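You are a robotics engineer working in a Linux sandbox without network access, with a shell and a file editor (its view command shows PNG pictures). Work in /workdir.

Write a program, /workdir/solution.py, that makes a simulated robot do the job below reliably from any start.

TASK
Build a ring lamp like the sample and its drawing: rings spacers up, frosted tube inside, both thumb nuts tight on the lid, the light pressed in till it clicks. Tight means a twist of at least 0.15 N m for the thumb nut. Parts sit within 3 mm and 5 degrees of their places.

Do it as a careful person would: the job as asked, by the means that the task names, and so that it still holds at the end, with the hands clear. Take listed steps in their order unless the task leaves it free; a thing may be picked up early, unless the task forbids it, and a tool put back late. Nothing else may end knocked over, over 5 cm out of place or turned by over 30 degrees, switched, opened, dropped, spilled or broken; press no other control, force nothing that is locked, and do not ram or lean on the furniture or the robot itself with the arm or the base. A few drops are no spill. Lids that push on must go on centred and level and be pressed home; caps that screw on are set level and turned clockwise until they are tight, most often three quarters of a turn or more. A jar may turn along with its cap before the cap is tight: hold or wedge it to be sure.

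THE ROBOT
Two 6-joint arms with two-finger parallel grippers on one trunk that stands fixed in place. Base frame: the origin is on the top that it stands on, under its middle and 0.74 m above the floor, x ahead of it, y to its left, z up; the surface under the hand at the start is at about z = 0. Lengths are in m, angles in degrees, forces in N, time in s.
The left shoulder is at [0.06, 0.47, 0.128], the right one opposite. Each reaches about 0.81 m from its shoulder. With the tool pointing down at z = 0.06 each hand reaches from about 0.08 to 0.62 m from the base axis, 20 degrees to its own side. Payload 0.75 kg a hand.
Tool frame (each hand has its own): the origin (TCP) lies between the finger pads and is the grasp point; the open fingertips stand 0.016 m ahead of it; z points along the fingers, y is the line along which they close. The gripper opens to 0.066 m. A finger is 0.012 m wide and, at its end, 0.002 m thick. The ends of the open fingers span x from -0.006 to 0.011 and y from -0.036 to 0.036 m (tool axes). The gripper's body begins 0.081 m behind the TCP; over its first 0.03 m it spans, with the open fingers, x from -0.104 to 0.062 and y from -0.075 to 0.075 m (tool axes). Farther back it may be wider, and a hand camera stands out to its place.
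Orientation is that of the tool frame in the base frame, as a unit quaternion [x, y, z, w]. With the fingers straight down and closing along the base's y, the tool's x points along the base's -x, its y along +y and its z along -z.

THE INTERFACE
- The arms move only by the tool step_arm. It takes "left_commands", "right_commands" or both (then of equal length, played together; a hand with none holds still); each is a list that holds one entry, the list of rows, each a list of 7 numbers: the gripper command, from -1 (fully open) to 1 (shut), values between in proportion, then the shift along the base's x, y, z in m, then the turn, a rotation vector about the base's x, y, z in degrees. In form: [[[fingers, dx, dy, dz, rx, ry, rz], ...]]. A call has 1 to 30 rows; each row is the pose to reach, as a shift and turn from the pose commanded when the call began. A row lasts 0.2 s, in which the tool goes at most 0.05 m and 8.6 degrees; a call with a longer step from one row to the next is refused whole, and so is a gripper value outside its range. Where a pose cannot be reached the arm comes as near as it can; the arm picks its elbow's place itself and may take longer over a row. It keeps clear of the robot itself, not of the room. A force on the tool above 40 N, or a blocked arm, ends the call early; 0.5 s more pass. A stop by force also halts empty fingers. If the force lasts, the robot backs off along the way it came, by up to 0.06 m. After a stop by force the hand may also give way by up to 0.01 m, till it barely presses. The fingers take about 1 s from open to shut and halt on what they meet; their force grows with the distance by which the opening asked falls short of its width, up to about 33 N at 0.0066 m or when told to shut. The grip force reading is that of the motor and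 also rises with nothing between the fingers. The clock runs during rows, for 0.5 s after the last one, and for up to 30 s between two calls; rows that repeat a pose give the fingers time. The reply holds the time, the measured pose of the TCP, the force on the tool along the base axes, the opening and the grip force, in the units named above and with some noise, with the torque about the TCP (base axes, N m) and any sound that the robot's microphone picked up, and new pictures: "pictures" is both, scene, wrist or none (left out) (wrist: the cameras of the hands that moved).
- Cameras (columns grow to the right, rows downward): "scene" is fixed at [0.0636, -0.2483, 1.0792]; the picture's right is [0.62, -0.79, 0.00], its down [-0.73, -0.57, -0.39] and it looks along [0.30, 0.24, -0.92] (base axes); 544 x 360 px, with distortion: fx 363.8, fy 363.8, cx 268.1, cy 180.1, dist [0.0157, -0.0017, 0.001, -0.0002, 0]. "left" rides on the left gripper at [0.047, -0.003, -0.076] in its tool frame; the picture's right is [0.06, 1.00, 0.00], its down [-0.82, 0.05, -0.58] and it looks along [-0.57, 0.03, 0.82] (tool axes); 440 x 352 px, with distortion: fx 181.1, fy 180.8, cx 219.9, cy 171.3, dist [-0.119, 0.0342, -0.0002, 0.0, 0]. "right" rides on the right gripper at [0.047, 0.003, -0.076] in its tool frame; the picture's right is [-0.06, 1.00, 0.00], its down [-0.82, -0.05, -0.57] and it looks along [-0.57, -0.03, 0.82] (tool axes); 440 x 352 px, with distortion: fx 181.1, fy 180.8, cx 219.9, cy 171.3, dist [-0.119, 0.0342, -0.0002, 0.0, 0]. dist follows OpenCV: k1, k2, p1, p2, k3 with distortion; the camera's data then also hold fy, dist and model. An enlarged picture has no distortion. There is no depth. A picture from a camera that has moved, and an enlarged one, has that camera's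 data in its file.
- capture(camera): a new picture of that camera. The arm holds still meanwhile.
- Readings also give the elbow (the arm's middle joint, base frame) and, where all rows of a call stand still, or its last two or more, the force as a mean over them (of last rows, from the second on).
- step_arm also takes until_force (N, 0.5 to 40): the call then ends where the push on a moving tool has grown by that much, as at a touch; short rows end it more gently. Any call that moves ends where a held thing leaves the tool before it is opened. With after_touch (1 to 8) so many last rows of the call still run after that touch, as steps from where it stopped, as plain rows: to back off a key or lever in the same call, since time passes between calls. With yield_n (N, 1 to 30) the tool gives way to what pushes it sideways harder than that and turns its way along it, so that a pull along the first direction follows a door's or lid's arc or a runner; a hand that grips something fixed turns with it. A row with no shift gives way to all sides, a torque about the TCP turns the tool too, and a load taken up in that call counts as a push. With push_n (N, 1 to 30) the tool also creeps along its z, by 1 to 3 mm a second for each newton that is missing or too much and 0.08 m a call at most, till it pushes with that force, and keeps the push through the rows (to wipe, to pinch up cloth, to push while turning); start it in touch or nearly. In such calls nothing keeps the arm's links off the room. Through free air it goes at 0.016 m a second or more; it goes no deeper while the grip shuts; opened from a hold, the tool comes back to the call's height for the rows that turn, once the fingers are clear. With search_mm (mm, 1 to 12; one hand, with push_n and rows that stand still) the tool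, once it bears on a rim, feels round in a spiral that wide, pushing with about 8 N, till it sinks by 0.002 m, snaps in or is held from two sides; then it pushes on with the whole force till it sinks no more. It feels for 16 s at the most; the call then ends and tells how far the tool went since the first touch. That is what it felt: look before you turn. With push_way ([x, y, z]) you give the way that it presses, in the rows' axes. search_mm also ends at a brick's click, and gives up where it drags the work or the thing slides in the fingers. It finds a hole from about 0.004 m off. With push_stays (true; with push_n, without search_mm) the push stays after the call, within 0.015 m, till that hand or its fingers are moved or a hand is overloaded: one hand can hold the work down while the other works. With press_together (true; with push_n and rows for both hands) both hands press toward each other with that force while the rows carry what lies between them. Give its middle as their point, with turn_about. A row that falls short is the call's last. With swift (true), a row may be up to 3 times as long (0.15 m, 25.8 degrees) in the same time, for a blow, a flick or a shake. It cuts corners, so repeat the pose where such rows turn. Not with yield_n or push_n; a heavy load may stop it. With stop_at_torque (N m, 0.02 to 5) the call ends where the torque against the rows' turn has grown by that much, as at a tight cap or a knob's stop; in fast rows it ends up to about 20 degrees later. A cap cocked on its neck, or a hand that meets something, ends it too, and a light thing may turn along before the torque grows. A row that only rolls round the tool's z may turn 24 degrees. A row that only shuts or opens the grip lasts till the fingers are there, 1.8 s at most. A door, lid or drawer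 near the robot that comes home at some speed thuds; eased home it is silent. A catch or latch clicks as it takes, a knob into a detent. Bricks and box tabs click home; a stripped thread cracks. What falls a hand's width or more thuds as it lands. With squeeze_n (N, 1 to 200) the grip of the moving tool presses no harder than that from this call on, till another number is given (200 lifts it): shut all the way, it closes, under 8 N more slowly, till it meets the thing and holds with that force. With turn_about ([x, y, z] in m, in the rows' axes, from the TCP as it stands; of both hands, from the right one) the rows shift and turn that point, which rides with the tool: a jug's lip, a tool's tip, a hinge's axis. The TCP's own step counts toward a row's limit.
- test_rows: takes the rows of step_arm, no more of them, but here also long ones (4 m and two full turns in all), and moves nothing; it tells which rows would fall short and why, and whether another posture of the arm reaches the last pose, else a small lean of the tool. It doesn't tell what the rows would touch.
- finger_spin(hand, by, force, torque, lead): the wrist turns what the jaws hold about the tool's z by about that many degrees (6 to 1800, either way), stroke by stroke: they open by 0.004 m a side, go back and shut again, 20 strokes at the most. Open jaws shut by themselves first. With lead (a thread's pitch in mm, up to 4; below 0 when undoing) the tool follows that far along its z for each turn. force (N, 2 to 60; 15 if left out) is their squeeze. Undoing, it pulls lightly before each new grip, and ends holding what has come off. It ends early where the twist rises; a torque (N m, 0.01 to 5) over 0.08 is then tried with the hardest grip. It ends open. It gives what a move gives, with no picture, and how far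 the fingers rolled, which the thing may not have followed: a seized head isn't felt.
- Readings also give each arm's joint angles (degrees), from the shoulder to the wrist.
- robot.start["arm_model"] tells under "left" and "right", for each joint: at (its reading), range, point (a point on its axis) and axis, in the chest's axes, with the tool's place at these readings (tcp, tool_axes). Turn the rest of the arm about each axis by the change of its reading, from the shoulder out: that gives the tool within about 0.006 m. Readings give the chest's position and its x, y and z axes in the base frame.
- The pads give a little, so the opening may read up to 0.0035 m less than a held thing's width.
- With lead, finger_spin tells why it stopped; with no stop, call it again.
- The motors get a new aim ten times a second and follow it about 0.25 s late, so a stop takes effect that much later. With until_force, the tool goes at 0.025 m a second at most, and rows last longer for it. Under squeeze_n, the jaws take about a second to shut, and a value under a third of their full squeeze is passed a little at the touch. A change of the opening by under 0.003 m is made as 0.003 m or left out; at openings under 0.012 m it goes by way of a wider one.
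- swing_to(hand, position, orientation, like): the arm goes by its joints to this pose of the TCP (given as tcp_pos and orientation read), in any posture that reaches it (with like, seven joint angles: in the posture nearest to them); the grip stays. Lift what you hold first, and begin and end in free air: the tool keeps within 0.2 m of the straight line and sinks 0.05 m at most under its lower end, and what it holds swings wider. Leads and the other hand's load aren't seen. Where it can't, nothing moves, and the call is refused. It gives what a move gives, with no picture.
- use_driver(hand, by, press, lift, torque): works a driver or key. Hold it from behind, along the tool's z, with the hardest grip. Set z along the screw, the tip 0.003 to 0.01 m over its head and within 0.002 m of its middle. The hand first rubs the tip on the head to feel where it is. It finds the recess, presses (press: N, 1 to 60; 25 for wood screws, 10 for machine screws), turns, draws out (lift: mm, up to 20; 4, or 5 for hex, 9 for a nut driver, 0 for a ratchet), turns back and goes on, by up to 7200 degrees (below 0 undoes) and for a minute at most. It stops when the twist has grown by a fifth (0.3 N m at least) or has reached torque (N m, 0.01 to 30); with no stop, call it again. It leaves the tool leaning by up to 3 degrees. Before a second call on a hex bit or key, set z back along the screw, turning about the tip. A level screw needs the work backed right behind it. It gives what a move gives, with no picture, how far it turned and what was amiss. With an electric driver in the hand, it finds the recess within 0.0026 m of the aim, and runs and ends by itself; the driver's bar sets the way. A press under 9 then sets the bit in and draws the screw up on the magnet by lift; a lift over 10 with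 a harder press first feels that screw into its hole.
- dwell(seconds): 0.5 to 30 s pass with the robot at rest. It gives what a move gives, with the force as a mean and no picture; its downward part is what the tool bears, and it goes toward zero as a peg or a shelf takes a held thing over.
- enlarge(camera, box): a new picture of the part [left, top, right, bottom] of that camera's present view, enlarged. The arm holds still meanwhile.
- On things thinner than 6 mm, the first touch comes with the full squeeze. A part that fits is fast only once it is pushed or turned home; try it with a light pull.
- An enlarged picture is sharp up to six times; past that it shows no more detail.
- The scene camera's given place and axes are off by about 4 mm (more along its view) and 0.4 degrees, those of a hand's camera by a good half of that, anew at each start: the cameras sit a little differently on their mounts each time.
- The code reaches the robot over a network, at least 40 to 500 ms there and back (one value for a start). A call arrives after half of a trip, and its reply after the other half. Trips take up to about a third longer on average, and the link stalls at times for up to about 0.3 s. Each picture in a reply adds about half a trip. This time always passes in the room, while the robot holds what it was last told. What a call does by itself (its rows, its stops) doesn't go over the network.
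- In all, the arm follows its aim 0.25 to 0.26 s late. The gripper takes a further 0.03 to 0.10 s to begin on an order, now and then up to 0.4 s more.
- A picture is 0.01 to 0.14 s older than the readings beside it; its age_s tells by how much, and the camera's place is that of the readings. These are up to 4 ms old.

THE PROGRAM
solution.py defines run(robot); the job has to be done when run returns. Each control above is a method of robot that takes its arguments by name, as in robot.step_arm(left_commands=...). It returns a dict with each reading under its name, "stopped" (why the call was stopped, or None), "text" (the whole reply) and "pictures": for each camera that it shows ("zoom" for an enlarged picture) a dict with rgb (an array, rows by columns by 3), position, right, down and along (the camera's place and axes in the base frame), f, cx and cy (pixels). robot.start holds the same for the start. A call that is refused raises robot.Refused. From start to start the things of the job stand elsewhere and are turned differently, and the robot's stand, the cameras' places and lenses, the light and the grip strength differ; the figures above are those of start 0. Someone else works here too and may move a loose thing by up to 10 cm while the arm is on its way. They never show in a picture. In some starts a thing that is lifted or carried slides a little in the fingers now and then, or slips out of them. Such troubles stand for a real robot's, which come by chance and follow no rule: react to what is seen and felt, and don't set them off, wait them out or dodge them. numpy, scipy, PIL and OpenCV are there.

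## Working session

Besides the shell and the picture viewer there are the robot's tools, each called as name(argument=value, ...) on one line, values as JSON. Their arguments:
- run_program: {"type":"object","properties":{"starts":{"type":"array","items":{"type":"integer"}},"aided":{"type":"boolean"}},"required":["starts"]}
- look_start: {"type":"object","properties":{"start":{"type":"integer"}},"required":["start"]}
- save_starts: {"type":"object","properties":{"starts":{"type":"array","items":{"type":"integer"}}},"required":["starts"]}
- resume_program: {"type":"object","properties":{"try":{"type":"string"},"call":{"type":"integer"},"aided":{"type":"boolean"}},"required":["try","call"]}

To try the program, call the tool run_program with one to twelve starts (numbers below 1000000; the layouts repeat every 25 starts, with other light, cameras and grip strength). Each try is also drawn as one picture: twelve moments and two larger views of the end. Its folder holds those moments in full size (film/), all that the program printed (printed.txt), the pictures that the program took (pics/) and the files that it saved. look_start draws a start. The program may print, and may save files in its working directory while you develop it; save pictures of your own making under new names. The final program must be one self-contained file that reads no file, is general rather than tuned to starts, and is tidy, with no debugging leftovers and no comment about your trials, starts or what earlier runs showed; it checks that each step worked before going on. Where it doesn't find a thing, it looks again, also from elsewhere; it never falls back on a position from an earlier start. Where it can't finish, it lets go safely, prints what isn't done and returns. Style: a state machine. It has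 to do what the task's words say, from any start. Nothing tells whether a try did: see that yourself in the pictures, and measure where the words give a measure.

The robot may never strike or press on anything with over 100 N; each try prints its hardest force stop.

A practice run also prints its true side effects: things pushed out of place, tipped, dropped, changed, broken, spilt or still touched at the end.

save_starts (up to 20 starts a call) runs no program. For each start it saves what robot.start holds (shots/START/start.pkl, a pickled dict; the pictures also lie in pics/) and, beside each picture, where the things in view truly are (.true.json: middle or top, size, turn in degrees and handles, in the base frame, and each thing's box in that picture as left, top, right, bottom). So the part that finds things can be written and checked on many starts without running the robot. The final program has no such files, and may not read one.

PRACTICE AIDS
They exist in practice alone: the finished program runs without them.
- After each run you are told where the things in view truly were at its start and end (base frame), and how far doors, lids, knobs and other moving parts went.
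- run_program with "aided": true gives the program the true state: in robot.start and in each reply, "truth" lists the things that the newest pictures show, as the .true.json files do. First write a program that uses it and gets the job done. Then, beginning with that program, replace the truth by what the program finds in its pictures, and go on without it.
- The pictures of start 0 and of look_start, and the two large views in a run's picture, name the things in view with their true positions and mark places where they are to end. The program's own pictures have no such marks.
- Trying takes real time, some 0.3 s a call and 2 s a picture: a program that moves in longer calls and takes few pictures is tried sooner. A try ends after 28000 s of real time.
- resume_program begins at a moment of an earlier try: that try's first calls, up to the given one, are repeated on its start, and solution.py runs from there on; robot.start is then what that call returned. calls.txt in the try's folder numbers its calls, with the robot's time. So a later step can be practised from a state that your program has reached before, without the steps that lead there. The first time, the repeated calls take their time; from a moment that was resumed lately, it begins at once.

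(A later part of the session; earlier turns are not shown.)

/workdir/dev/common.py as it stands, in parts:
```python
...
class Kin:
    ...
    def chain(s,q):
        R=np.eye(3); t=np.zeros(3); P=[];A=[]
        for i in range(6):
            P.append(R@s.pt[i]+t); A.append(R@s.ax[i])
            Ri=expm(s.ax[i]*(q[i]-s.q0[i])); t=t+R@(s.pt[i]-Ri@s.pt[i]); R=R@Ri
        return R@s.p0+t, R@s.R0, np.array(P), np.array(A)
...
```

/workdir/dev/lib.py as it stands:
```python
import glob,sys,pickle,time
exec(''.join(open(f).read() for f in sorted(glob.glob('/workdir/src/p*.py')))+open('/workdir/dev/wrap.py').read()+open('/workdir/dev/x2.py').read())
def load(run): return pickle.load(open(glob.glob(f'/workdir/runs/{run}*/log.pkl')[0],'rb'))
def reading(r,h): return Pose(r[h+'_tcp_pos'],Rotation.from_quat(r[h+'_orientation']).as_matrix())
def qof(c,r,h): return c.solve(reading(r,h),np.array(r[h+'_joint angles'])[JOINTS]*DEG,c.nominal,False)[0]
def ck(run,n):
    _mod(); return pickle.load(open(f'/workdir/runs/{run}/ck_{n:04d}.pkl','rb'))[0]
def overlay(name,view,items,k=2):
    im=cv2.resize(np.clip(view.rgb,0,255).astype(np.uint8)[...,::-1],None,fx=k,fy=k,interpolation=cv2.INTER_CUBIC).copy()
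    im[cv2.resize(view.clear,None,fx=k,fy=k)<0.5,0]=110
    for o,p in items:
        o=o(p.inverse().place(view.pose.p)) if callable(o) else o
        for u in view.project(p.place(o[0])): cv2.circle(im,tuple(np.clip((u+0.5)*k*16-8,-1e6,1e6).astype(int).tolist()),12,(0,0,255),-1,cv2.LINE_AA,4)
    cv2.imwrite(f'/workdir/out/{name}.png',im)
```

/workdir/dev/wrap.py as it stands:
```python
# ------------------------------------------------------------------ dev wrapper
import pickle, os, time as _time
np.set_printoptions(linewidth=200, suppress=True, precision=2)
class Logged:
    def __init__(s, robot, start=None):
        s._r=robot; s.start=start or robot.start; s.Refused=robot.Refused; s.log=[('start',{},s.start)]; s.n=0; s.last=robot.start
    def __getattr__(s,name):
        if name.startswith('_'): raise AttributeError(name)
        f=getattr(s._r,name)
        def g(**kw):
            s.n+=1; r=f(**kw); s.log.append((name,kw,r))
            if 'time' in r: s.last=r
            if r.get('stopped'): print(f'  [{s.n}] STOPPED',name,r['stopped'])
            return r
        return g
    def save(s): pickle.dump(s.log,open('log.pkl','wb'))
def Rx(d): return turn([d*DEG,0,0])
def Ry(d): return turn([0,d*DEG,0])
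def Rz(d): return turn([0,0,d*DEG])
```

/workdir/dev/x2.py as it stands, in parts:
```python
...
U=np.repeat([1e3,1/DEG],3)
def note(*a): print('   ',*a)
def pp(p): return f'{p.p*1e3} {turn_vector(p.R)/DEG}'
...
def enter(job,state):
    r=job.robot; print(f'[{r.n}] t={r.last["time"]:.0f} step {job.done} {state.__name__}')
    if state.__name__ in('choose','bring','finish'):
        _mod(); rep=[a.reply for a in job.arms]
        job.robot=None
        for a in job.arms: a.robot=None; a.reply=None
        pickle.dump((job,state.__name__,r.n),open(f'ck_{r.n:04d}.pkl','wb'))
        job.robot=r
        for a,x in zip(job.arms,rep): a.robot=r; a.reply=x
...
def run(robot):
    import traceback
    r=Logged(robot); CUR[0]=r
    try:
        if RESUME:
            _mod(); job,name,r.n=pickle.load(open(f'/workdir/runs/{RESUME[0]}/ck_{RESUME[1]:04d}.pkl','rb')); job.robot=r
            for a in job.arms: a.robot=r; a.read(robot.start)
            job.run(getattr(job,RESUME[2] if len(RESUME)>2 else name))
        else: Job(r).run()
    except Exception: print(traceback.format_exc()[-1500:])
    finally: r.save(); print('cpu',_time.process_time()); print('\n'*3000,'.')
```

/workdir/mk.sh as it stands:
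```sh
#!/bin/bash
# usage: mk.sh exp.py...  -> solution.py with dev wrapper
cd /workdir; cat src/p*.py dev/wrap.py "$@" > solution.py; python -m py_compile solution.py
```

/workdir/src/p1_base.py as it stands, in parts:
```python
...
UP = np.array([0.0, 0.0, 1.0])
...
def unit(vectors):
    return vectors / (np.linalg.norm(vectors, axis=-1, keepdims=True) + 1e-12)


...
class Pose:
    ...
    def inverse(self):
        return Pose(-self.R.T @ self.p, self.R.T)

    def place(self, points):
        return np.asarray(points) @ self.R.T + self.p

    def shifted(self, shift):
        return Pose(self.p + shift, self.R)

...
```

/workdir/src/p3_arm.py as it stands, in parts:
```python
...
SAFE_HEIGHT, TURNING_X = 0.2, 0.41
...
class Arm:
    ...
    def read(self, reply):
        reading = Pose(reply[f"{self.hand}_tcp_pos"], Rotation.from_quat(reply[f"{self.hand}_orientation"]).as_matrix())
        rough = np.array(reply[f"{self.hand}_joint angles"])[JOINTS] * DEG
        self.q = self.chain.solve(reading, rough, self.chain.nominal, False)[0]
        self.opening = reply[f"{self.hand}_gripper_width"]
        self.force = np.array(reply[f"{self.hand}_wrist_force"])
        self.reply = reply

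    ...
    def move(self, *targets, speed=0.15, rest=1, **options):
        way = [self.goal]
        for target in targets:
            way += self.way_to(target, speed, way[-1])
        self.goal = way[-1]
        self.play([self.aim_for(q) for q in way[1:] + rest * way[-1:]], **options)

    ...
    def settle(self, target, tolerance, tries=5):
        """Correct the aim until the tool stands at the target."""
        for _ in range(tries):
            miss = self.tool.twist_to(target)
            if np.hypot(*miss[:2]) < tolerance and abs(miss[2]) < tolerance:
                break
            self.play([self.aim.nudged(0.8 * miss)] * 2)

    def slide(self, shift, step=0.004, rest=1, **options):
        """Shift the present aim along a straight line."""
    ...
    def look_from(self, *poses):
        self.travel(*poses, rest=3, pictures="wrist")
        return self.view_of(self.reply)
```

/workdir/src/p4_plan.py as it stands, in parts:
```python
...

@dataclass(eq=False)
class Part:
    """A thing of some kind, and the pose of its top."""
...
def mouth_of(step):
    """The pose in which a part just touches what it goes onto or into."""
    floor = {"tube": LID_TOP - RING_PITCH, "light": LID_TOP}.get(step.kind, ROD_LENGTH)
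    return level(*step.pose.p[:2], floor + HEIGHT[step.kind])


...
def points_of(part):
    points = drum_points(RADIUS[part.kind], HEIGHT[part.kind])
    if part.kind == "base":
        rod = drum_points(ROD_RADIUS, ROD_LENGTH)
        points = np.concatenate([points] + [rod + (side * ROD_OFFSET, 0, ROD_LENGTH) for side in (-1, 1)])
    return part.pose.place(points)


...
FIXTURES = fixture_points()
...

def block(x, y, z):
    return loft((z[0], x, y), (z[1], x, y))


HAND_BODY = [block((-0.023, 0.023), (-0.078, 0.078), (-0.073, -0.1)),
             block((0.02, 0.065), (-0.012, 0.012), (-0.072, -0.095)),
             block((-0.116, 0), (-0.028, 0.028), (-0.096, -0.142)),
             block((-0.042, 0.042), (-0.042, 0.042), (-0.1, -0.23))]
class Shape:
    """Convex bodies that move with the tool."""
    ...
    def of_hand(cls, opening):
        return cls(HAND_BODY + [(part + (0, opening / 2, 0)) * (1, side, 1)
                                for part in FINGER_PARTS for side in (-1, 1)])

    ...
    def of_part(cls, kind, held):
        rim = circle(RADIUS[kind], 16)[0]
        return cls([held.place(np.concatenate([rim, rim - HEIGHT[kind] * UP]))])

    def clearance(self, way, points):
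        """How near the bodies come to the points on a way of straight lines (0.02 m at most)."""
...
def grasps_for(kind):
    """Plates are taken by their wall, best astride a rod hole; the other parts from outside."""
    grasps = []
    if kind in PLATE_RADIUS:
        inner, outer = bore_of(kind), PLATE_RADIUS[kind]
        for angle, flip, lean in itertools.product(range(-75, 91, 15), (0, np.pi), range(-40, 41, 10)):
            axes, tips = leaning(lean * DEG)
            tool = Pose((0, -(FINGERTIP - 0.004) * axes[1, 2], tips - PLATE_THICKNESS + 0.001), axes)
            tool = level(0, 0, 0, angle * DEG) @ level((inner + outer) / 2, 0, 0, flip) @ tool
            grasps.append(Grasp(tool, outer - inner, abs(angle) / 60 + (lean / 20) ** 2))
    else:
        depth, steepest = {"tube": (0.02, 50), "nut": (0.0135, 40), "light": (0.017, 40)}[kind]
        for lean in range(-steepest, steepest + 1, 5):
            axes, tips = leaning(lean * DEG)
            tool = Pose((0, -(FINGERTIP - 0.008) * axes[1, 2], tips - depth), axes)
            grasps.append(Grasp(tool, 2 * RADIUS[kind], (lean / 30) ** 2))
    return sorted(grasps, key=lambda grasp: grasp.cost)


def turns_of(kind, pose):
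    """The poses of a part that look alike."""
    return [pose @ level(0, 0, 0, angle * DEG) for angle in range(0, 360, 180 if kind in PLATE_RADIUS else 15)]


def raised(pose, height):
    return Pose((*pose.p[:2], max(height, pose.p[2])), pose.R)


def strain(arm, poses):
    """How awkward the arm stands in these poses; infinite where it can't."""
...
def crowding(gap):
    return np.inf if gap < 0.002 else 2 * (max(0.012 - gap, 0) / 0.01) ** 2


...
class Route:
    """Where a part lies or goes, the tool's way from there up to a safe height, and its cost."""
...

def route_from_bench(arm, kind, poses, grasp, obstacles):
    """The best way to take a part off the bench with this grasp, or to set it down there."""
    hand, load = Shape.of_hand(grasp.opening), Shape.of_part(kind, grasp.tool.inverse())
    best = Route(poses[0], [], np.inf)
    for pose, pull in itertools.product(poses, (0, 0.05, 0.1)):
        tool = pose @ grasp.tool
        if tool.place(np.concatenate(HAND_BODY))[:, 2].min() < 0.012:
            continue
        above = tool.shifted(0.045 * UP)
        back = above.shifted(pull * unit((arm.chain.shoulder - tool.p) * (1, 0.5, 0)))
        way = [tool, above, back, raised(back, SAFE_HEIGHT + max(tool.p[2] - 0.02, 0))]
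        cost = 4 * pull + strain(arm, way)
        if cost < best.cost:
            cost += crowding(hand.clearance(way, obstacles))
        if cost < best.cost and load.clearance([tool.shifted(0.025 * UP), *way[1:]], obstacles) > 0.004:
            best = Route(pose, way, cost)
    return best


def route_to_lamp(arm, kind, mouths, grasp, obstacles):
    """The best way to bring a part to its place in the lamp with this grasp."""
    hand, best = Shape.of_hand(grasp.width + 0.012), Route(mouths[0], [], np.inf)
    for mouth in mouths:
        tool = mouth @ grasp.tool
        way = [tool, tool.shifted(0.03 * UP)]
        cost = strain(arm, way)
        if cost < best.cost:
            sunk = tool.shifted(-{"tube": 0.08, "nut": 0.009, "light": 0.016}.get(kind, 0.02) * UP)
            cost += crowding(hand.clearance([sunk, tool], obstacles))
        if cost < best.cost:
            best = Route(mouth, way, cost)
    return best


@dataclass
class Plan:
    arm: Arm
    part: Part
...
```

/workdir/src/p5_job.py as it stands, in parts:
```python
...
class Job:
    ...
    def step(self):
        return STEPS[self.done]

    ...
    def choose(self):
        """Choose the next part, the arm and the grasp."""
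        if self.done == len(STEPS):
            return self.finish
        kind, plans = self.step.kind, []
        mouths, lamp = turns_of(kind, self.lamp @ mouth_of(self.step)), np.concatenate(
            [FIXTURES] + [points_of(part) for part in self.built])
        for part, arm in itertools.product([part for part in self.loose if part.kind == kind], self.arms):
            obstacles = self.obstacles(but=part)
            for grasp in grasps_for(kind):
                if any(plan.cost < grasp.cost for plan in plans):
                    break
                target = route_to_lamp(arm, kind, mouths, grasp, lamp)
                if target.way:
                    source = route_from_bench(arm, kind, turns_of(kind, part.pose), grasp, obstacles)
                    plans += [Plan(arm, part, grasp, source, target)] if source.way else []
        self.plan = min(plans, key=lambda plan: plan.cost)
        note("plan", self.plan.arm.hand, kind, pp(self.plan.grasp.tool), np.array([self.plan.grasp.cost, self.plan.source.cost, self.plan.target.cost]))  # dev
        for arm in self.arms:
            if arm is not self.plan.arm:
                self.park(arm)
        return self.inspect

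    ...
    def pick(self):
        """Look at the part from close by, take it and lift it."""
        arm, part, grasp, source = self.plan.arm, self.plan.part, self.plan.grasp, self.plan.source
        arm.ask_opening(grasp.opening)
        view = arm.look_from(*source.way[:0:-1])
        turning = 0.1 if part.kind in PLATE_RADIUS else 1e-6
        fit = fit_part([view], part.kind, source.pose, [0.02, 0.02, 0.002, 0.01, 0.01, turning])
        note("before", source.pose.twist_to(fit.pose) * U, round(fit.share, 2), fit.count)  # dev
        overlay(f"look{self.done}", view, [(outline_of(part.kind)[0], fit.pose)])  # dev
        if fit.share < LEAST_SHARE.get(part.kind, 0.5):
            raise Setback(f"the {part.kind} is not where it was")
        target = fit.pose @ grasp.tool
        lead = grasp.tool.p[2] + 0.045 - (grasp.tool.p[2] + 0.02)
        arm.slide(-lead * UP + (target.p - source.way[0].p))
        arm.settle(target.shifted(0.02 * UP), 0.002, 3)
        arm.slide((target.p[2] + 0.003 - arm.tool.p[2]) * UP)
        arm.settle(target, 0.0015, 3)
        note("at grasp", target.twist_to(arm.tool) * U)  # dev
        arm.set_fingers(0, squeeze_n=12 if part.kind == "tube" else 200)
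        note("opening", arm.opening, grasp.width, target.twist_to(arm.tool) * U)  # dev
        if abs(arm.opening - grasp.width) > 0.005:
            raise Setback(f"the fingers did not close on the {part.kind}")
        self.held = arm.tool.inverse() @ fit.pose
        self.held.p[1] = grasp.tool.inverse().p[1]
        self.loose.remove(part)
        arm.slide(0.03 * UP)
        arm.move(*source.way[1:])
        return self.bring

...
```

```bash
cd /workdir; python - <<'E'
s=open('src/p4_plan.py').read()
a=s.index('def route_from_bench'); b=s.index('@dataclass\nclass Plan')
s=s[:a]+'''def route_from_bench(arm, kind, poses, grasp, obstacles):
    """The best way to take a part off the bench with this grasp, or to set it down there."""
    hand, load = Shape.of_hand(grasp.opening), Shape.of_part(kind, grasp.tool.inverse())
    obstacles = obstacles[np.linalg.norm(obstacles - poses[0].p, axis=1) < 0.4]
    best = Route(poses[0], [], np.inf)
    for pose in poses:
        tool = pose @ grasp.tool
        above = tool.shifted(HOVER * UP)
        if tool.place(np.concatenate(HAND_BODY))[:, 2].min() < 0.012 or strain(arm, [above]) >= best.cost:
            continue
        near = crowding(hand.clearance([tool, above], obstacles))
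        for pull in (0, 0.025, 0.05, 0.1) if near < best.cost else ():
            back = above.shifted(pull * unit((arm.chain.shoulder - tool.p) * (1, 0.5, 0)))
            way = [back, raised(back, SAFE_HEIGHT + max(tool.p[2] - 0.02, 0))]
            cost = near + 4 * pull + strain(arm, [tool, *way])
            if (cost < best.cost and load.clearance(way, obstacles) > 0.006
                    and hand.clearance([above, *way], obstacles) > 0.006):
                best = Route(pose, way, cost)
    return best


def route_to_lamp(arm, step, lamp, grasp, obstacles):
    """The best way to bring a part to its place in the lamp with this grasp."""
    hand, best = Shape.of_hand(grasp.width + 0.012), Route(lamp, [], np.inf)
    depth = min(mouth_of(step).p[2] - step.pose.p[2] - 0.008, 0.08 if step.kind == "tube" else 0.02)
    for mouth in turns_of(step.kind, lamp @ mouth_of(step)):
        tool = mouth @ grasp.tool
        way = [tool.shifted(0.025 * UP)]
        cost = strain(arm, way)
        if cost < best.cost:
            cost += crowding(hand.clearance([tool.shifted(-depth * UP), tool], obstacles))
        if cost < best.cost:
            best = Route(mouth, way, cost)
    return best


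'''+s[b:]
s=s.replace('''        depth, steepest = {"tube": (0.02, 50), "nut": (0.0135, 40), "light": (0.017, 40)}[kind]
        for lean in range(-steepest, steepest + 1, 5):
''','''        depth = {"tube": 0.02, "nut": 0.0135, "light": 0.017}[kind]
        for lean in range(-50, 1 if kind == "tube" else 41, 5):
''')
s=s.replace('''def block(x, y, z):''','''HOVER = 0.04


def block(x, y, z):''')
open('src/p4_plan.py','w').write(s)
s=open('src/p5_job.py').read()
s=s.replace('''        mouths, lamp = turns_of(kind, self.lamp @ mouth_of(self.step)), np.concatenate(
            [FIXTURES] + [points_of(part) for part in self.built])
''','''        lamp = np.concatenate([points_of(part) for part in self.built])
''').replace("route_to_lamp(arm, kind, mouths, grasp, lamp)","route_to_lamp(arm, self.step, self.lamp, grasp, lamp)")
s=s.replace("view = arm.look_from(*source.way[:0:-1])","view = arm.look_from(*source.way[::-1], (source.pose @ grasp.tool).shifted(HOVER * UP))")
s=s.replace('''        lead = grasp.tool.p[2] + 0.045 - (grasp.tool.p[2] + 0.02)
        arm.slide(-lead * UP + (target.p - source.way[0].p))
        arm.settle(target.shifted(0.02 * UP), 0.002, 3)
''','''        arm.move(target.shifted(0.02 * UP))
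        arm.settle(target.shifted(0.02 * UP), 0.002, 3)
''')
s=s.replace('''        arm.slide(0.03 * UP)
        arm.move(*source.way[1:])
''','''        arm.slide(0.02 * UP)
        arm.move(*source.way)
''')
open('src/p5_job.py','w').write(s)
E
(timeout 550 python dev/tp.py 8 16 2 0 1 3 4 5 6 7 9 10 > out/tp1.txt &  timeout 550 python dev/tp.py 11 12 13 14 15 17 18 19 20 21 22 23 24 > out/tp2.txt; wait); cat out/tp1.txt out/tp2.txt
```

```text
8 26 lsma 0/0 0.0 0.0 | lmed 0/0 0.0 0.0 | llar 0/0 0.0 0.0 | lwid 0/0 0.1 0.0 | rwid -3/-10 0.0 0.6 | rlar -3/10 0.2 0.9 | rmed -6/-20 0.0 0.2 | lsma 0/0 1.0 0.0 | rtub 0/30 0.1 0.9 | llid 0/0 0.1 0.2 | lnut -0/0 0.0 0.2 | rnut -0/-15 0.0 0.3 | XXXlight
16 42 lsma 0/0 0.0 0.0 | lmed 0/0 0.0 0.0 | llar 0/0 0.3 0.2 | rwid 0/0 0.1 0.1 | lwid 53/30 1.5 1.1 | rlar -18/10 0.3 0.1 | rmed 0/0 0.0 0.3 | rsma 0/0 0.0 0.3 | rtub 0/20 0.1 0.9 | llid 0/0 0.1 0.2 | lnut -0/0 0.1 0.2 | rnut -0/-15 0.2 0.3 | XXXlight
2 24 lsma 0/0 0.0 0.0 | lmed 0/0 0.0 0.2 | rlar -3/-10 0.0 0.2 | lwid 0/0 0.1 0.0 | rwid -3/-10 0.2 0.1 | llar -15/0 0.2 0.0 | rmed -3/-10 0.0 0.3 | rsma -3/-10 0.0 0.4 | rtub 0/25 0.0 1.0 | llid 0/0 0.0 0.2 | lnut -0/0 0.0 0.2 | rnut -0/-10 0.0 0.3 | XXXlight
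0 29 lsma 0/0 0.0 0.1 | lmed 0/0 0.0 0.1 | llar 0/0 0.2 0.1 | rwid 0/0 0.0 0.1 | lwid 0/0 0.2 0.0 | rlar -3/10 0.3 0.1 | rmed 0/0 0.0 0.3 | rsma -3/-10 0.0 0.1 | rtub 0/20 0.0 1.0 | llid 0/0 0.0 0.3 | lnut -0/-5 0.0 0.2 | rnut -0/-5 0.2 0.3 | XXXlight
1 26 lsma 0/0 0.0 0.0 | lmed 0/0 0.0 0.0 | llar 0/0 0.2 0.0 | rwid 0/0 0.0 0.0 | lwid 0/0 0.3 0.0 | rlar 0/0 0.5 0.0 | rmed -45/0 0.1 0.1 | rsma 0/0 0.0 0.1 | rtub 0/20 0.1 0.8 | llid 0/0 0.1 0.2 | lnut -0/-5 0.0 0.2 | rnut -0/-15 0.0 0.3 | llig -0/-10 0.2 0.3
3 22 lsma 0/0 0.0 0.0 | lmed 0/0 0.0 0.0 | llar 0/0 0.0 0.0 | lwid 0/0 0.2 0.0 | rwid -3/-10 0.2 0.1 | rlar -3/-10 0.0 0.2 | rmed -3/-10 0.0 0.3 | lsma 0/0 0.3 0.0 | rtub 0/25 0.0 0.9 | llid 0/0 0.0 0.2 | lnut -0/0 0.0 0.2 | rnut -0/-10 0.0 0.3 | XXXlight
4 28 lsma 0/0 0.0 0.2 | lmed 0/0 0.0 0.2 | llar 0/0 0.0 0.1 | lwid 0/0 0.1 0.1 | rwid 0/0 0.0 0.2 | rlar -15/0 0.2 0.3 | rmed -3/-10 0.0 0.1 | rsma -3/-10 0.1 0.1 | rtub 0/25 0.0 0.8 | llid 0/0 0.1 0.5 | lnut -0/-5 0.0 0.3 | rnut -0/-15 0.2 0.3 | XXXlight
5 26 lsma 0/0 0.0 0.1 | lmed 0/0 0.0 0.0 | llar 0/0 0.0 0.0 | lwid 0/0 0.1 0.0 | rwid -3/10 0.0 0.2 | rlar -3/-10 0.0 0.2 | rmed -3/-10 0.0 0.3 | lsma -3/-10 0.1 0.2 | rtub 0/25 0.0 1.0 | llid 0/0 0.1 0.2 | lnut -0/0 0.0 0.2 | lnut 0/25 0.1 0.6 | rlig -0/-25 0.0 0.4
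6 27 lsma 0/0 0.0 0.0 | lmed 0/0 0.0 0.0 | llar 15/0 0.0 0.1 | lwid 0/0 0.0 0.1 | rwid -3/-10 0.0 0.1 | rlar -3/10 0.2 0.2 | rmed -3/-10 0.2 0.1 | rsma -3/-10 0.0 0.2 | rtub 0/25 0.0 0.9 | llid 0/0 0.1 0.2 | lnut -0/0 0.0 0.2 | rnut -0/-10 0.0 0.3 | XXXlight
7 24 lsma 3/-10 0.0 0.0 | rmed 0/0 0.0 0.2 | llar 0/0 0.0 0.2 | rwid 0/0 0.0 0.1 | lwid 0/0 0.0 0.3 | rlar -3/-10 0.0 0.0 | lmed 3/-10 0.0 0.0 | rsma 0/0 0.0 0.3 | rtub 0/20 0.0 1.0 | llid 4/-10 0.1 0.3 | lnut -0/-5 0.0 0.3 | lnut -0/-20 0.0 0.4 | XXXlight
9 27 lsma 0/0 0.0 0.1 | lmed 0/0 0.0 0.0 | llar 0/0 0.1 0.0 | lwid 0/0 0.3 0.0 | rwid 0/0 0.1 0.3 | rlar 0/0 0.4 0.4 | rmed -3/-10 0.0 0.0 | rsma -3/-10 0.0 0.0 | rtub 0/20 0.0 1.0 | llid 0/0 0.1 0.3 | lnut -0/0 0.0 0.2 | rnut 0/25 0.1 0.6 | XXXlight
10 24 lsma 0/0 0.0 0.0 | lmed 0/0 0.0 0.1 | llar 0/0 0.0 0.0 | lwid 0/0 0.1 0.0 | rwid -3/10 0.0 0.5 | rlar -3/10 0.2 0.7 | rmed -3/-10 0.0 0.7 | lsma 0/0 0.2 0.1 | rtub 0/30 0.0 0.9 | llid 0/0 0.1 0.2 | lnut -0/0 0.0 0.2 | lnut 0/25 0.1 0.6 | rlig -0/-20 0.1 0.5
11 25 lsma 0/0 0.0 0.1 | lmed 0/0 0.0 0.0 | llar 0/0 0.0 0.0 | lwid 0/0 0.2 0.0 | rwid -3/-10 0.0 0.1 | rlar -3/10 0.2 0.3 | rmed -3/-10 0.0 0.2 | rsma -3/-10 0.1 0.3 | rtub 0/25 0.0 0.9 | llid 0/0 0.1 0.2 | lnut -0/0 0.0 0.2 | rnut 0/15 0.2 0.6 | XXXlight
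12 27 lsma 3/-10 0.0 0.0 | rmed 0/0 0.0 0.2 | llar 0/0 0.1 0.2 | rwid 0/0 0.0 0.1 | lwid 0/0 0.1 0.3 | rlar 0/0 0.3 0.2 | lmed 0/0 0.0 0.2 | rsma 0/0 0.0 0.3 | rtub 0/20 0.0 1.0 | llid 4/10 0.0 0.4 | lnut -0/-5 0.0 0.3 | rnut -0/-5 0.1 0.3 | rlig -0/-35 1.3 0.5
13 29 lsma 0/0 0.0 0.0 | lmed 0/0 0.0 0.2 | llar 0/0 0.2 0.0 | lwid 0/0 0.1 0.0 | rwid -3/-10 0.0 0.2 | rlar -18/10 0.2 0.6 | rmed 12/-10 0.0 0.3 | rsma -3/-10 0.0 0.5 | rtub 0/25 0.0 0.9 | llid 0/0 0.0 0.2 | lnut -0/0 0.0 0.2 | lnut 0/25 0.1 0.6 | XXXlight
14 32 lsma 0/0 0.0 0.0 | lmed 0/0 0.0 0.0 | llar 0/0 0.0 0.0 | lwid 0/0 0.1 0.0 | rwid -3/10 0.0 0.2 | rlar -3/-10 0.0 0.1 | rmed -3/10 0.0 0.3 | lsma 3/-10 0.1 0.0 | rtub 0/25 0.0 0.8 | llid 0/0 0.1 0.2 | lnut -0/-15 0.2 0.3 | rnut 0/25 0.1 0.6 | XXXlight
15 34 lsma 0/0 0.0 0.2 | lmed 0/0 0.0 0.0 | llar 0/0 0.0 0.0 | lwid 0/0 0.3 0.0 | rwid -3/-10 0.0 0.1 | rlar -3/10 0.1 0.2 | rmed -3/-10 0.0 0.1 | rsma -3/-10 0.0 0.2 | rtub 0/25 0.0 0.9 | llid 0/0 0.1 0.2 | lnut 0/15 0.2 0.5 | lnut 0/20 0.3 0.6 | llig -0/-30 0.4 0.4
17 35 lsma 0/0 0.0 0.1 | lmed 0/0 0.0 0.0 | rlar 0/0 0.4 0.2 | rwid 0/0 0.0 0.1 | lwid 0/0 0.1 0.0 | llar 45/0 0.0 0.1 | rmed 0/0 0.0 0.3 | rsma -3/-10 0.1 0.1 | rtub 0/20 0.0 1.0 | llid 0/0 0.1 0.2 | lnut -0/0 0.1 0.2 | lnut 0/25 0.2 0.6 | rlig 0/20 0.2 0.5
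18 33 lsma 0/0 0.0 0.2 | lmed 0/0 0.0 0.1 | llar 0/0 0.0 0.1 | lwid 0/0 0.1 0.1 | rwid 0/0 0.0 0.3 | rlar -3/10 0.2 0.2 | rmed -3/-10 0.0 0.0 | rsma -3/-10 0.0 0.0 | rtub 0/20 0.0 1.0 | llid 0/0 0.1 0.5 | lnut 0/5 0.1 0.4 | lnut 0/20 0.2 0.7 | XXXlight
19 23 lsma 0/0 0.0 0.0 | lmed 0/0 0.0 0.0 | llar 0/0 0.0 0.0 | lwid 0/0 0.0 0.1 | rwid -3/-10 0.0 0.0 | rlar -3/-10 0.0 0.0 | rmed -3/-10 0.2 0.1 | rsma -3/-10 0.0 0.1 | rtub 0/25 0.1 0.8 | llid 0/0 0.0 0.2 | lnut -0/0 0.0 0.2 | rnut -0/-10 0.1 0.3 | XXXlight
20 28 lsma 0/0 0.0 0.2 | lmed 0/0 0.0 0.0 | llar 0/0 0.1 0.0 | lwid 0/0 0.2 0.0 | rwid 0/0 0.0 0.3 | rlar -3/10 0.2 0.2 | rmed -3/-10 0.0 0.1 | lsma 0/0 0.2 0.0 | rtub 0/25 0.0 0.9 | llid 0/0 0.0 0.1 | lnut -0/0 0.0 0.2 | lnut 0/20 0.2 0.6 | rlig -0/-15 0.3 0.4
21 27 lsma 0/0 0.0 0.0 | lmed 0/0 0.0 0.0 | llar 0/0 0.0 0.0 | lwid 0/0 0.1 0.0 | rwid -3/-10 0.0 0.1 | rlar -3/-10 0.0 0.1 | rmed -3/-10 0.1 0.2 | rsma -3/-10 0.1 0.2 | rtub 0/25 0.0 0.8 | llid 0/0 0.0 0.2 | lnut 0/5 0.1 0.3 | rnut -0/-15 0.4 0.3 | rlig -0/-15 0.6 0.5
22 23 lsma 0/0 0.0 0.0 | lmed 0/0 0.0 0.0 | llar 0/0 0.0 0.0 | rwid 0/0 0.0 0.0 | lwid 0/0 0.1 0.1 | rlar 0/0 0.3 0.0 | rmed 0/0 0.0 0.2 | rsma 0/0 0.0 0.1 | rtub 0/15 0.0 0.9 | llid 0/0 0.0 0.2 | lnut -0/0 0.1 0.2 | rnut -0/-10 0.0 0.3 | llig -0/-15 0.3 0.3
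23 22 lsma 0/0 0.0 0.0 | lmed 0/0 0.0 0.0 | rlar 0/0 0.0 0.1 | rwid 0/0 0.1 0.0 | lwid 0/0 0.1 0.1 | llar 0/0 0.1 0.0 | rmed 0/0 0.0 0.2 | rsma 0/0 0.0 0.1 | rtub 0/20 0.0 0.8 | llid 0/0 0.0 0.2 | lnut -0/0 0.0 0.2 | rnut 0/10 0.4 0.5 | rlig -0/-40 1.7 0.4
24 30 lsma 3/-10 0.0 0.0 | lmed 0/0 0.0 0.2 | llar 0/0 0.2 0.2 | rwid 0/0 0.0 0.3 | lwid 0/0 0.1 0.2 | rlar -3/10 0.2 0.1 | rmed -3/-10 0.2 0.0 | rsma -3/-10 0.0 0.1 | rtub 0/20 0.0 1.1 | llid 4/-10 0.1 0.3 | lnut -0/-5 0.0 0.3 | lnut -0/-25 0.2 0.4 | XXXlight
```

```bash
cd /workdir; ls runs | tail -3; ./mk.sh dev/x2.py && wc -l solution.py; sed -n '/def pick/,/def measure/p' src/p5_job.py
```

```text
013_start8
014_start8
015_start8
1343 solution.py
    def pick(self):
        """Look at the part from close by, take it and lift it."""
        arm, part, grasp, source = self.plan.arm, self.plan.part, self.plan.grasp, self.plan.source
        arm.ask_opening(grasp.opening)
        view = arm.look_from(*source.way[::-1], (source.pose @ grasp.tool).shifted(HOVER * UP))
        turning = 0.1 if part.kind in PLATE_RADIUS else 1e-6
        fit = fit_part([view], part.kind, source.pose, [0.02, 0.02, 0.002, 0.01, 0.01, turning])
        note("before", source.pose.twist_to(fit.pose) * U, round(fit.share, 2), fit.count)  # dev
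        overlay(f"look{self.done}", view, [(outline_of(part.kind)[0], fit.pose)])  # dev
        if fit.share < LEAST_SHARE.get(part.kind, 0.5):
            raise Setback(f"the {part.kind} is not where it was")
        target = fit.pose @ grasp.tool
        arm.move(target.shifted(0.02 * UP))
        arm.settle(target.shifted(0.02 * UP), 0.002, 3)
        arm.slide((target.p[2] + 0.003 - arm.tool.p[2]) * UP)
        arm.settle(target, 0.0015, 3)
        note("at grasp", target.twist_to(arm.tool) * U)  # dev
        arm.set_fingers(0, squeeze_n=12 if part.kind == "tube" else 200)
        note("opening", arm.opening, grasp.width, target.twist_to(arm.tool) * U)  # dev
        if abs(arm.opening - grasp.width) > 0.005:
            raise Setback(f"the fingers did not close on the {part.kind}")
        self.held = arm.tool.inverse() @ fit.pose
        self.held.p[1] = grasp.tool.inverse().p[1]
        self.loose.remove(part)
        arm.slide(0.02 * UP)
        arm.move(*source.way)
        return self.bring

    def measure(self, view):
```

run_program(starts=[8,2,16,1], aided=true)

```text
start 8: the program ran to its end; ended at 609 s after 210 calls; force stops 0; side effects: none; picture: runs/016_start8/film.png
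truly, at the start (base frame, m): lamp base middle [0.368, 0.035, 0.078], turned -92.0 degrees; frosted tube middle [0.41, -0.469, 0.055], turned -96.0 degrees; lamp lid middle [0.236, 0.474, 0.005], turned -13.0 degrees; small lamp ring middle [0.189, -0.142, 0.007], turned -75.0 degrees; medium lamp ring middle [0.275, 0.33, 0.007], turned -130.0 degrees; large lamp ring middle [0.452, -0.139, 0.007], turned -71.0 degrees; widest lamp ring middle [0.43, 0.2, 0.007], turned -20.0 degrees; widest lamp ring middle [0.259, -0.305, 0.007], turned -95.0 degrees; large lamp ring middle [0.44, 0.404, 0.007], turned -41.0 degrees; medium lamp ring middle [0.548, -0.32, 0.007], turned -108.0 degrees; small lamp ring middle [0.22, 0.175, 0.007], turned -161.0 degrees; thumb nut middle [0.192, 0.061, 0.008], turned -129.0 degrees; thumb nut middle [0.24, -0.044, 0.008], turned -79.0 degrees; lamp light middle [0.477, -0.015, 0.018], turned -75.0 degrees
truly, at the end (base frame, m): lamp base middle [0.368, 0.035, 0.078], turned -92.0 degrees; frosted tube middle [0.41, -0.469, 0.055], turned -96.0 degrees; lamp lid middle [0.236, 0.474, 0.005], turned -13.0 degrees; small lamp ring middle [0.369, 0.035, 0.131], turned -92.0 degrees; medium lamp ring middle [0.368, 0.035, 0.047], turned -92.0 degrees; large lamp ring middle [0.369, 0.036, 0.103], turned -92.0 degrees; widest lamp ring middle [0.368, 0.035, 0.075], turned -93.0 degrees; widest lamp ring middle [0.369, 0.036, 0.089], turned -92.0 degrees; large lamp ring middle [0.368, 0.036, 0.061], turned -92.0 degrees; medium lamp ring middle [0.368, 0.035, 0.117], turned -91.0 degrees; small lamp ring middle [0.369, 0.036, 0.033], turned -93.0 degrees; thumb nut middle [0.192, 0.061, 0.008], turned -129.0 degrees; thumb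 nut middle [0.24, -0.044, 0.008], turned -79.0 degrees; lamp light middle [0.477, -0.015, 0.018], turned -75.0 degrees; large engraved plate middle [0.195, -0.78, 0.064], turned -90.0 degrees; large drilled plate middle [0.327, -0.78, 0.057], turned -90.0 degrees























































































































































































































































































































































































































































































































































































































































































































































































































































































































































































































































































































































































































































































































































































































































































































































































































































































































































































































































































































































































































































































































































































































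









































































































































































































































































































































































 .

start 2: the program ran to its end; ended at 452 s after 136 calls; force stops 0; side effects: none; picture: runs/016_start2/film.png
truly, at the start (base frame, m): lamp base middle [0.355, 0.026, 0.078], turned -92.0 degrees; frosted tube middle [0.324, -0.315, 0.055], turned -77.0 degrees; lamp lid middle [0.383, 0.465, 0.005], turned 25.0 degrees; small lamp ring middle [0.278, -0.151, 0.007], turned -86.0 degrees; medium lamp ring middle [0.194, 0.343, 0.007], turned -99.0 degrees; large lamp ring middle [0.428, -0.151, 0.007], turned -76.0 degrees; widest lamp ring middle [0.427, 0.197, 0.007], turned -13.0 degrees; widest lamp ring middle [0.165, -0.299, 0.007], turned -97.0 degrees; large lamp ring middle [0.448, 0.374, 0.007], turned -47.0 degrees; medium lamp ring middle [0.491, -0.314, 0.007], turned -103.0 degrees; small lamp ring middle [0.259, 0.21, 0.007], turned -166.0 degrees; thumb nut middle [0.197, 0.091, 0.008], turned -94.0 degrees; thumb nut middle [0.196, 0.017, 0.008], turned -73.0 degrees; lamp light middle [0.473, 0.046, 0.018], turned -63.0 degrees
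truly, at the end (base frame, m): lamp base middle [0.355, 0.026, 0.078], turned -93.0 degrees; frosted tube middle [0.324, -0.315, 0.055], turned -77.0 degrees; lamp lid middle [0.383, 0.465, 0.005], turned 25.0 degrees; small lamp ring middle [0.278, -0.151, 0.007], turned -86.0 degrees; medium lamp ring middle [0.355, 0.027, 0.047], turned 87.0 degrees; large lamp ring middle [0.356, 0.027, 0.061], turned -93.0 degrees; widest lamp ring middle [0.355, 0.026, 0.075], turned -94.0 degrees; widest lamp ring middle [0.153, -0.219, 0.007], turned -98.0 degrees; large lamp ring middle [0.448, 0.374, 0.007], turned -47.0 degrees; medium lamp ring middle [0.491, -0.314, 0.007], turned -103.0 degrees; small lamp ring middle [0.355, 0.027, 0.033], turned -93.0 degrees; thumb nut middle [0.197, 0.091, 0.008], turned -94.0 degrees; thumb nut middle [0.196, 0.017, 0.008], turned -73.0 degrees; lamp light middle [0.473, 0.046, 0.018], turned -63.0 degrees
































































































































































































































































































































































































































































































































































































































































































































































































































































































































































































































































































































































































































































































































































































































































































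
































































































































































































































































































































































































































































































































































































































































































































































































































































































































































































































































































 .

start 16: the program ran to its end; ended at 653 s after 216 calls; force stops 0; side effects: none; picture: runs/016_start16/film.png
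truly, at the start (base frame, m): lamp base middle [0.326, 0.019, 0.078], turned -94.0 degrees; frosted tube middle [0.508, -0.357, 0.055], turned -81.0 degrees; lamp lid middle [0.268, 0.507, 0.005], turned 12.0 degrees; small lamp ring middle [0.229, -0.126, 0.007], turned -55.0 degrees; medium lamp ring middle [0.266, 0.33, 0.007], turned -128.0 degrees; large lamp ring middle [0.493, -0.132, 0.007], turned -81.0 degrees; widest lamp ring middle [0.538, 0.169, 0.007], turned 19.0 degrees; widest lamp ring middle [0.201, -0.321, 0.007], turned -131.0 degrees; large lamp ring middle [0.478, 0.356, 0.007], turned -59.0 degrees; medium lamp ring middle [0.395, -0.304, 0.007], turned -77.0 degrees; small lamp ring middle [0.209, 0.154, 0.007], turned -173.0 degrees; thumb nut middle [0.211, 0.055, 0.008], turned -105.0 degrees; thumb nut middle [0.197, -0.024, 0.008], turned -111.0 degrees; lamp light middle [0.426, 0.043, 0.018], turned -103.0 degrees
truly, at the end (base frame, m): lamp base middle [0.326, 0.019, 0.078], turned -94.0 degrees; frosted tube middle [0.508, -0.357, 0.055], turned -81.0 degrees; lamp lid middle [0.268, 0.507, 0.005], turned 12.0 degrees; small lamp ring middle [0.326, 0.019, 0.131], turned -94.0 degrees; medium lamp ring middle [0.326, 0.02, 0.047], turned -94.0 degrees; large lamp ring middle [0.326, 0.019, 0.103], turned -94.0 degrees; widest lamp ring middle [0.326, 0.019, 0.089], turned -93.0 degrees; widest lamp ring middle [0.326, 0.02, 0.075], turned 87.0 degrees; large lamp ring middle [0.326, 0.02, 0.061], turned -94.0 degrees; medium lamp ring middle [0.326, 0.019, 0.117], turned 87.0 degrees; small lamp ring middle [0.326, 0.019, 0.033], turned -94.0 degrees; thumb nut middle [0.211, 0.055, 0.008], turned -105.0 degrees; thumb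 nut middle [0.197, -0.024, 0.008], turned -111.0 degrees; lamp light middle [0.426, 0.043, 0.018], turned -103.0 degrees; large engraved plate middle [0.195, -0.78, 0.064], turned -90.0 degrees; large drilled plate middle [0.327, -0.78, 0.057], turned -90.0 degrees





















































































































































































































































































































































































































































































































































































































































































































































































































































































































































































































































































































































































































































































































































































































































































































































































































































































































































































































































































































































































































































































































































































































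











































































































































































































































































































































































 .

start 1: the program ran to its end; ended at 625 s after 204 calls; force stops 0; side effects: none; picture: runs/016_start1/film.png
truly, at the start (base frame, m): lamp base middle [0.322, 0.008, 0.078], turned -98.0 degrees; frosted tube middle [0.491, -0.448, 0.055], turned -72.0 degrees; lamp lid middle [0.338, 0.49, 0.005], turned 10.0 degrees; small lamp ring middle [0.211, -0.12, 0.007], turned -87.0 degrees; medium lamp ring middle [0.21, 0.325, 0.007], turned -112.0 degrees; large lamp ring middle [0.49, -0.16, 0.007], turned -74.0 degrees; widest lamp ring middle [0.486, 0.195, 0.007], turned 4.0 degrees; widest lamp ring middle [0.265, -0.298, 0.007], turned -95.0 degrees; large lamp ring middle [0.486, 0.394, 0.007], turned -18.0 degrees; medium lamp ring middle [0.539, -0.327, 0.007], turned -114.0 degrees; small lamp ring middle [0.275, 0.191, 0.007], turned -179.0 degrees; thumb nut middle [0.183, 0.037, 0.008], turned -62.0 degrees; thumb nut middle [0.196, -0.01, 0.008], turned -109.0 degrees; lamp light middle [0.446, 0.068, 0.018], turned -119.0 degrees
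truly, at the end (base frame, m): lamp base middle [0.322, 0.008, 0.078], turned -97.0 degrees; frosted tube middle [0.491, -0.448, 0.055], turned -72.0 degrees; lamp lid middle [0.338, 0.49, 0.005], turned 10.0 degrees; small lamp ring middle [0.322, 0.008, 0.131], turned -96.0 degrees; medium lamp ring middle [0.323, 0.008, 0.047], turned -97.0 degrees; widest lamp ring middle [0.322, 0.008, 0.089], turned -98.0 degrees; widest lamp ring middle [0.322, 0.009, 0.075], turned -97.0 degrees; large lamp ring middle [0.322, 0.008, 0.061], turned -97.0 degrees; small lamp ring middle [0.323, 0.009, 0.033], turned -97.0 degrees; thumb nut middle [0.183, 0.037, 0.008], turned -62.0 degrees; thumb nut middle [0.196, -0.01, 0.008], turned -109.0 degrees; lamp light middle [0.446, 0.068, 0.018], turned -119.0 degrees; large engraved plate middle [0.195, -0.78, 0.064], turned -90.0 degrees; large drilled plate middle [0.327, -0.78, 0.057], turned -90.0 degrees


























































































































































































































































































































































































































































































































































































































































































































































































































































































































































































































































































































































































































































































































































































































































































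






































































































































































































































































































































































































































































































































































































































































































































































































































































































































































































































































































 .
```

```bash
cd /workdir; python - <<'E'
s=open('dev/x2.py').read()
s=s.replace("def note(*a): print('   ',*a)","def note(*a): print('   ',*a,file=open('notes.txt','a'))")
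s=s.replace("""print(f'[{r.n}] t={r.last["time"]:.0f} step {job.done} {state.__name__}')""","""print(f'[{r.n}] t={r.last["time"]:.0f} step {job.done} {state.__name__}',file=open('notes.txt','a'))""")
s=s.replace("""print('cpu',_time.process_time()); print('\\n'*3000,'.')""","""print('cpu',round(_time.process_time()))""")
open('dev/x2.py','w').write(s)
E
grep -v '^$' runs/016_start8/printed.txt | cut -c1-170 | head -120
```

```text
[0] t=0 step 0 survey
    calibration 0.9967828418230563
    seen nut 0.99 [191.43  60.96  16.  ] [-0. -0. -0.] 0.59 290
    seen small 0.99 [ 188.54 -141.9     9.  ] [ -0.     0.   105.07] 0.86 1075
    seen lid 0.98 [234.58 474.13   9.  ] [  0.     0.   167.13] 0.79 375
    seen small 0.98 [218.72 175.37   9.  ] [ 0.  0. 19.] 0.84 1373
    seen widest 0.98 [ 258.15 -305.07    9.  ] [-0.    0.   84.72] 0.87 1258
    seen large 0.97 [ 451.03 -138.76    9.  ] [ -0.    -0.   108.55] 0.87 1697
    seen nut 0.97 [239.41 -44.06  16.  ] [0. 0. 0.] 0.67 529
    seen base 0.97 [367.09  35.33  26.  ] [ 0.    0.   87.39] 0.82 1631
    seen widest 0.96 [428.78 200.09   9.  ] [ -0.     0.   160.08] 0.84 1679
    seen medium 0.96 [ 546.95 -319.59    9.  ] [-0.   -0.   72.17] 0.88 813
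    seen large 0.96 [438.42 404.39   9.  ] [ -0.    -0.   138.95] 0.84 996
    seen medium 0.92 [273.84 329.95   9.  ] [ 0.   -0.   50.01] 0.83 1215
    seen tube 0.91 [ 409.12 -468.39  110.  ] [-0. -0.  0.] 0.88 359
    seen light 0.77 [476.17 -15.01  36.  ] [0. 0. 0.] 0.88 326
[30] t=107 step 0 choose
    plan left small [36.35  0.    8.  ] [127.28 127.28   0.  ] [0.   0.   0.02]
[30] t=107 step 0 inspect
    lamp [-0.04  0.08  0.    0.    0.    0.18] 0.77 327
[32] t=148 step 0 pick
    before [-0.16  0.05  0.11 -0.01  0.12 -0.2 ] 0.71 92
    at grasp [ 0.19 -0.13  0.55  0.07 -0.13 -0.13]
    opening 0.0195 0.021 [-0.61 -0.22 -0.35  0.18  0.22 -0.03]
[40] t=165 step 0 bring
    in hand [-0.53 -0.66  0.11  0.26 -0.24  0.35] 0.73 74
[41] t=170 step 0 thread
    peck 0 [-0.54 -2.31 14.28 -0.58 -0.6  -0.18] [0. 0. 0. 0. 0. 0.] [ 1.9 -3.   2.1]
    peck 1 [-0.08 -0.15  8.09 -0.23 -0.03  0.05] [ 0.54  2.31 -6.28  0.58  0.6   0.18] [ 2.  -2.9  2.4]
    peck 2 [ 0.37  0.12 -8.56 -0.11  0.2   0.15] [ 0.59  2.4  -6.33  0.71  0.62  0.15] [ 2.7 -5.6  1.7]
    sunk [  0.27   0.26 -14.83   0.     0.19   0.15] [ 3.  -5.4  2.9]
    lower [  0.68   0.16 -50.17  -0.23  -0.03   0.24] [ 0.8 -2.6  1.5] 33.7
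    lower [  0.79  -0.01 -83.22  -0.12  -0.03   0.23] [ 1.2 -0.6  2.4] 0.7
[49] t=187 step 1 choose
    plan left medium [39.84  0.    8.  ] [127.28 127.28   0.  ] [0.   0.   0.02]
[49] t=187 step 1 inspect
    lamp [ 0.59  0.1   0.    0.   -0.   -0.66] 0.55 188
    top [-0.04  0.52  1.57  0.53 -0.49 -0.  ] 0.49 118
[51] t=200 step 1 pick
    before [-0.22 -0.1   0.32 -0.05 -0.03  0.34] 0.8 103
    at grasp [-0.9   0.87 -1.73  0.17  0.28  0.08]
    opening 0.0265 0.02797 [-1.5   0.97 -1.52  0.24  0.5   0.23]
[61] t=220 step 1 bring
    in hand [-1.48 -0.72  0.14  0.13 -0.22 -1.33] 0.76 76
[62] t=224 step 1 thread
    peck 0 [ 0.69 -1.47 12.68 -0.3  -0.43 -0.21] [0. 0. 0. 0. 0. 0.] [ 3.5 -4.6  2.6]
    peck 1 [-0.68  0.01  3.98  0.16  0.03 -0.1 ] [-0.69  1.47 -4.68  0.3   0.43  0.21] [ 4.2 -5.1  1.7]
    peck 2 [ -0.51   0.08 -11.48   0.27   0.14   0.  ] [-0.28  1.46 -2.27  0.2   0.41  0.27] [ 6.7 -8.5  1. ]
    sunk [ -0.21   0.1  -16.58   0.27   0.14   0.  ] [ 6.3 -7.7  2.1]
    lower [ -0.18  -0.45 -49.    -0.42  -0.32   0.1 ] [ 1.8 -2.6  2. ] 34.5
    lower [ -0.18  -1.07 -79.72  -0.65  -0.43   0.2 ] [ 0.4 -0.6  2.1] 3.6
    lower [ -0.08  -1.06 -82.82  -0.65  -0.43   0.2 ] [ 0.1 -0.6  2.1] 0.5
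[71] t=243 step 2 choose
    plan left large [43.33  0.    8.  ] [127.28 127.28   0.  ] [0.   0.03 0.02]
[71] t=243 step 2 inspect
    lamp [-1.03 -0.62  0.   -0.    0.    1.46] 0.72 284
    top [-0.04 -0.03  0.22  0.12  0.27 -0.  ] 0.8 192
[73] t=256 step 2 pick
    before [-0.36  0.07  0.28 -0.04 -0.01  0.3 ] 0.81 105
    at grasp [-0.25  1.43 -0.46 -0.28  0.37  0.5 ]
    opening 0.0335 0.034949999999999995 [-0.35  1.53 -0.56 -0.17  0.42  0.5 ]
[82] t=274 step 2 bring
    in hand [ 0.54 -0.51  0.35 -0.32 -0.39  0.17] 0.74 73
[83] t=278 step 2 thread
    peck 0 [-0.36 -2.38 13.43 -0.59 -0.47  0.03] [0. 0. 0. 0. 0. 0.] [ 2.2 -3.6  3. ]
    peck 1 [-1.37  0.23  6.46  0.09  0.33  0.03] [ 0.36  2.38 -5.43  0.59  0.47 -0.03] [ 2.5 -4.7  2.2]
    peck 2 [-0.69 -0.53  0.35 -0.59 -0.36  0.13] [ 1.18  2.24 -4.51  0.53  0.28 -0.04] [ 3.4 -4.7  9.9]
    peck 3 [ 0.93  0.94 -9.67  0.44  0.45 -0.1 ] [ 1.6   2.56 -4.51  0.89  0.49 -0.12] [ 3.6 -6.2  2.6]
    sunk [  0.93   0.87 -16.17   0.43   0.45  -0.1 ] [ 3.8 -6.7  1.9]
    lower [  0.71   0.85 -50.11   0.09  -0.01  -0.24] [ 0.6 -2.1  1.9] 33.6
    lower [  1.01  -0.45 -82.91  -0.03  -0.01  -0.25] [ 0.6 -0.9  1.5] 0.8
[92] t=298 step 3 choose
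    plan left widest [46.82  0.    8.  ] [127.28 127.28   0.  ] [0.   0.11 0.02]
[92] t=298 step 3 inspect
    lamp [ 0.84  0.58  0.    0.   -0.   -1.4 ] 0.71 291
    top [ 0.07  0.24  0.09 -0.46  0.05  0.01] 0.81 194
[94] t=311 step 3 pick
    before [-0.03 -0.1   0.15 -0.04 -0.08 -0.21] 0.81 104
    at grasp [-0.65  0.46 -1.06  0.17  0.22 -0.01]
    opening 0.0405 0.04195 [-0.15  0.76 -1.06  0.3   0.04  0.15]
[103] t=330 step 3 bring
    in hand [ 0.42 -0.55  0.33  0.12  0.09  0.22] 0.73 59
[104] t=334 step 3 thread
    peck 0 [-0.89 -1.98 13.24 -0.41 -0.33 -0.02] [0. 0. 0. 0. 0. 0.] [ 1.7 -3.   1.6]
    peck 1 [-1.03 -1.06  8.26 -0.41  0.02 -0.03] [ 0.89  1.98 -5.24  0.41  0.33  0.02] [ 2.3 -3.3  2.1]
    peck 2 [-0.46  0.35 -7.88  0.05  0.24  0.08] [ 1.51  2.61 -5.4   0.66  0.32  0.04] [ 1.6 -5.3  1.9]
    sunk [ -0.05   0.15 -11.99  -0.07   0.13   0.08] [ 1.4 -4.   1.9]
    lower [ -0.01   0.1  -48.78  -0.07  -0.1   -0.06] [-1.1 -1.2  3.6] 35.2
    lower [ -0.1   -0.97 -85.56  -0.07  -0.1   -0.19] [-0.8 -0.4  2.8] -1.6
[112] t=352 step 4 choose
    plan right widest [46.82 -2.08  8.8 ] [-122.05  122.05   10.68] [0.25 0.04 0.58]
[114] t=358 step 4 inspect
    lamp [-0.51 -0.06 -0.   -0.   -0.    0.59] 0.81 349
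    top [ 0.13 -0.4  -0.2   0.14 -0.19  0.04] 0.84 196
[116] t=368 step 4 pick
    before [-0.19 -0.28  0.17  0.05 -0.02  0.12] 0.85 103
    at grasp [ 0.81 -0.21  0.42  0.36 -0.13  0.12]
    opening 0.0405 0.04195 [ 0.57 -0.8  -0.79 -0.18 -0.19 -0.38]
[125] t=388 step 4 bring
    in hand [ 0.01 -0.94 -0.22 -0.26  0.17 -0.44] 0.66 54
[126] t=393 step 4 thread
    peck 0 [ 1.95 -0.75  1.89 -0.5   0.3  -0.03] [0. 0. 0. 0. 0. 0.] [6.  8.6 0.1]
    peck 1 [ 0.05  0.69  7.87 -0.09 -0.3   0.24] [-1.95  0.75  6.11  0.5  -0.3   0.03] [ 9.3 14.1  3.4]
    peck 2 [-1.04  0.42 -3.65  0.17  0.04  0.13] [-1.98  0.33  6.19  0.55 -0.12 -0.11] [5.7 8.8 1.8]
    sunk [ -0.91   0.51 -13.05  -0.05   0.17   0.1 ] [ 8.8 13.1  2.9]
    lower [ -0.37   0.69 -47.58   0.05   0.06   0.18] [6.1 9.3 1.8] 26.3
    lower [ -0.04   0.88 -70.18   0.4   -0.06   0.07] [4.  6.5 1.7] 3.4
    lower [  0.13   0.9  -72.29   0.52  -0.07   0.08] [3.4 5.8 1. ] 1.2
[135] t=412 step 5 choose
    plan right large [43.33 -4.1   9.09] [-116.4   116.4    20.53] [1.   0.15 0.12]
[135] t=412 step 5 inspect
    lamp [0.52 0.54 0.   0.   0.   0.74] 0.86 356
    top [-0.02  0.25  0.08 -0.    0.06  0.01] 0.84 198
[137] t=426 step 5 pick
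    before [-0.47  0.12 -0.27 -0.07  0.06 -0.09] 0.82 107
    at grasp [ 0.2  -0.82 -0.   -0.1  -0.17 -0.12]
    opening 0.0335 0.034949999999999995 [ 0.2  -0.73 -0.09  0.12 -0.15 -0.08]
[145] t=444 step 5 bring
    in hand [-1.36 -0.79 -0.03  0.35 -1.65  1.4 ] 0.68 65
[146] t=448 step 5 thread
```

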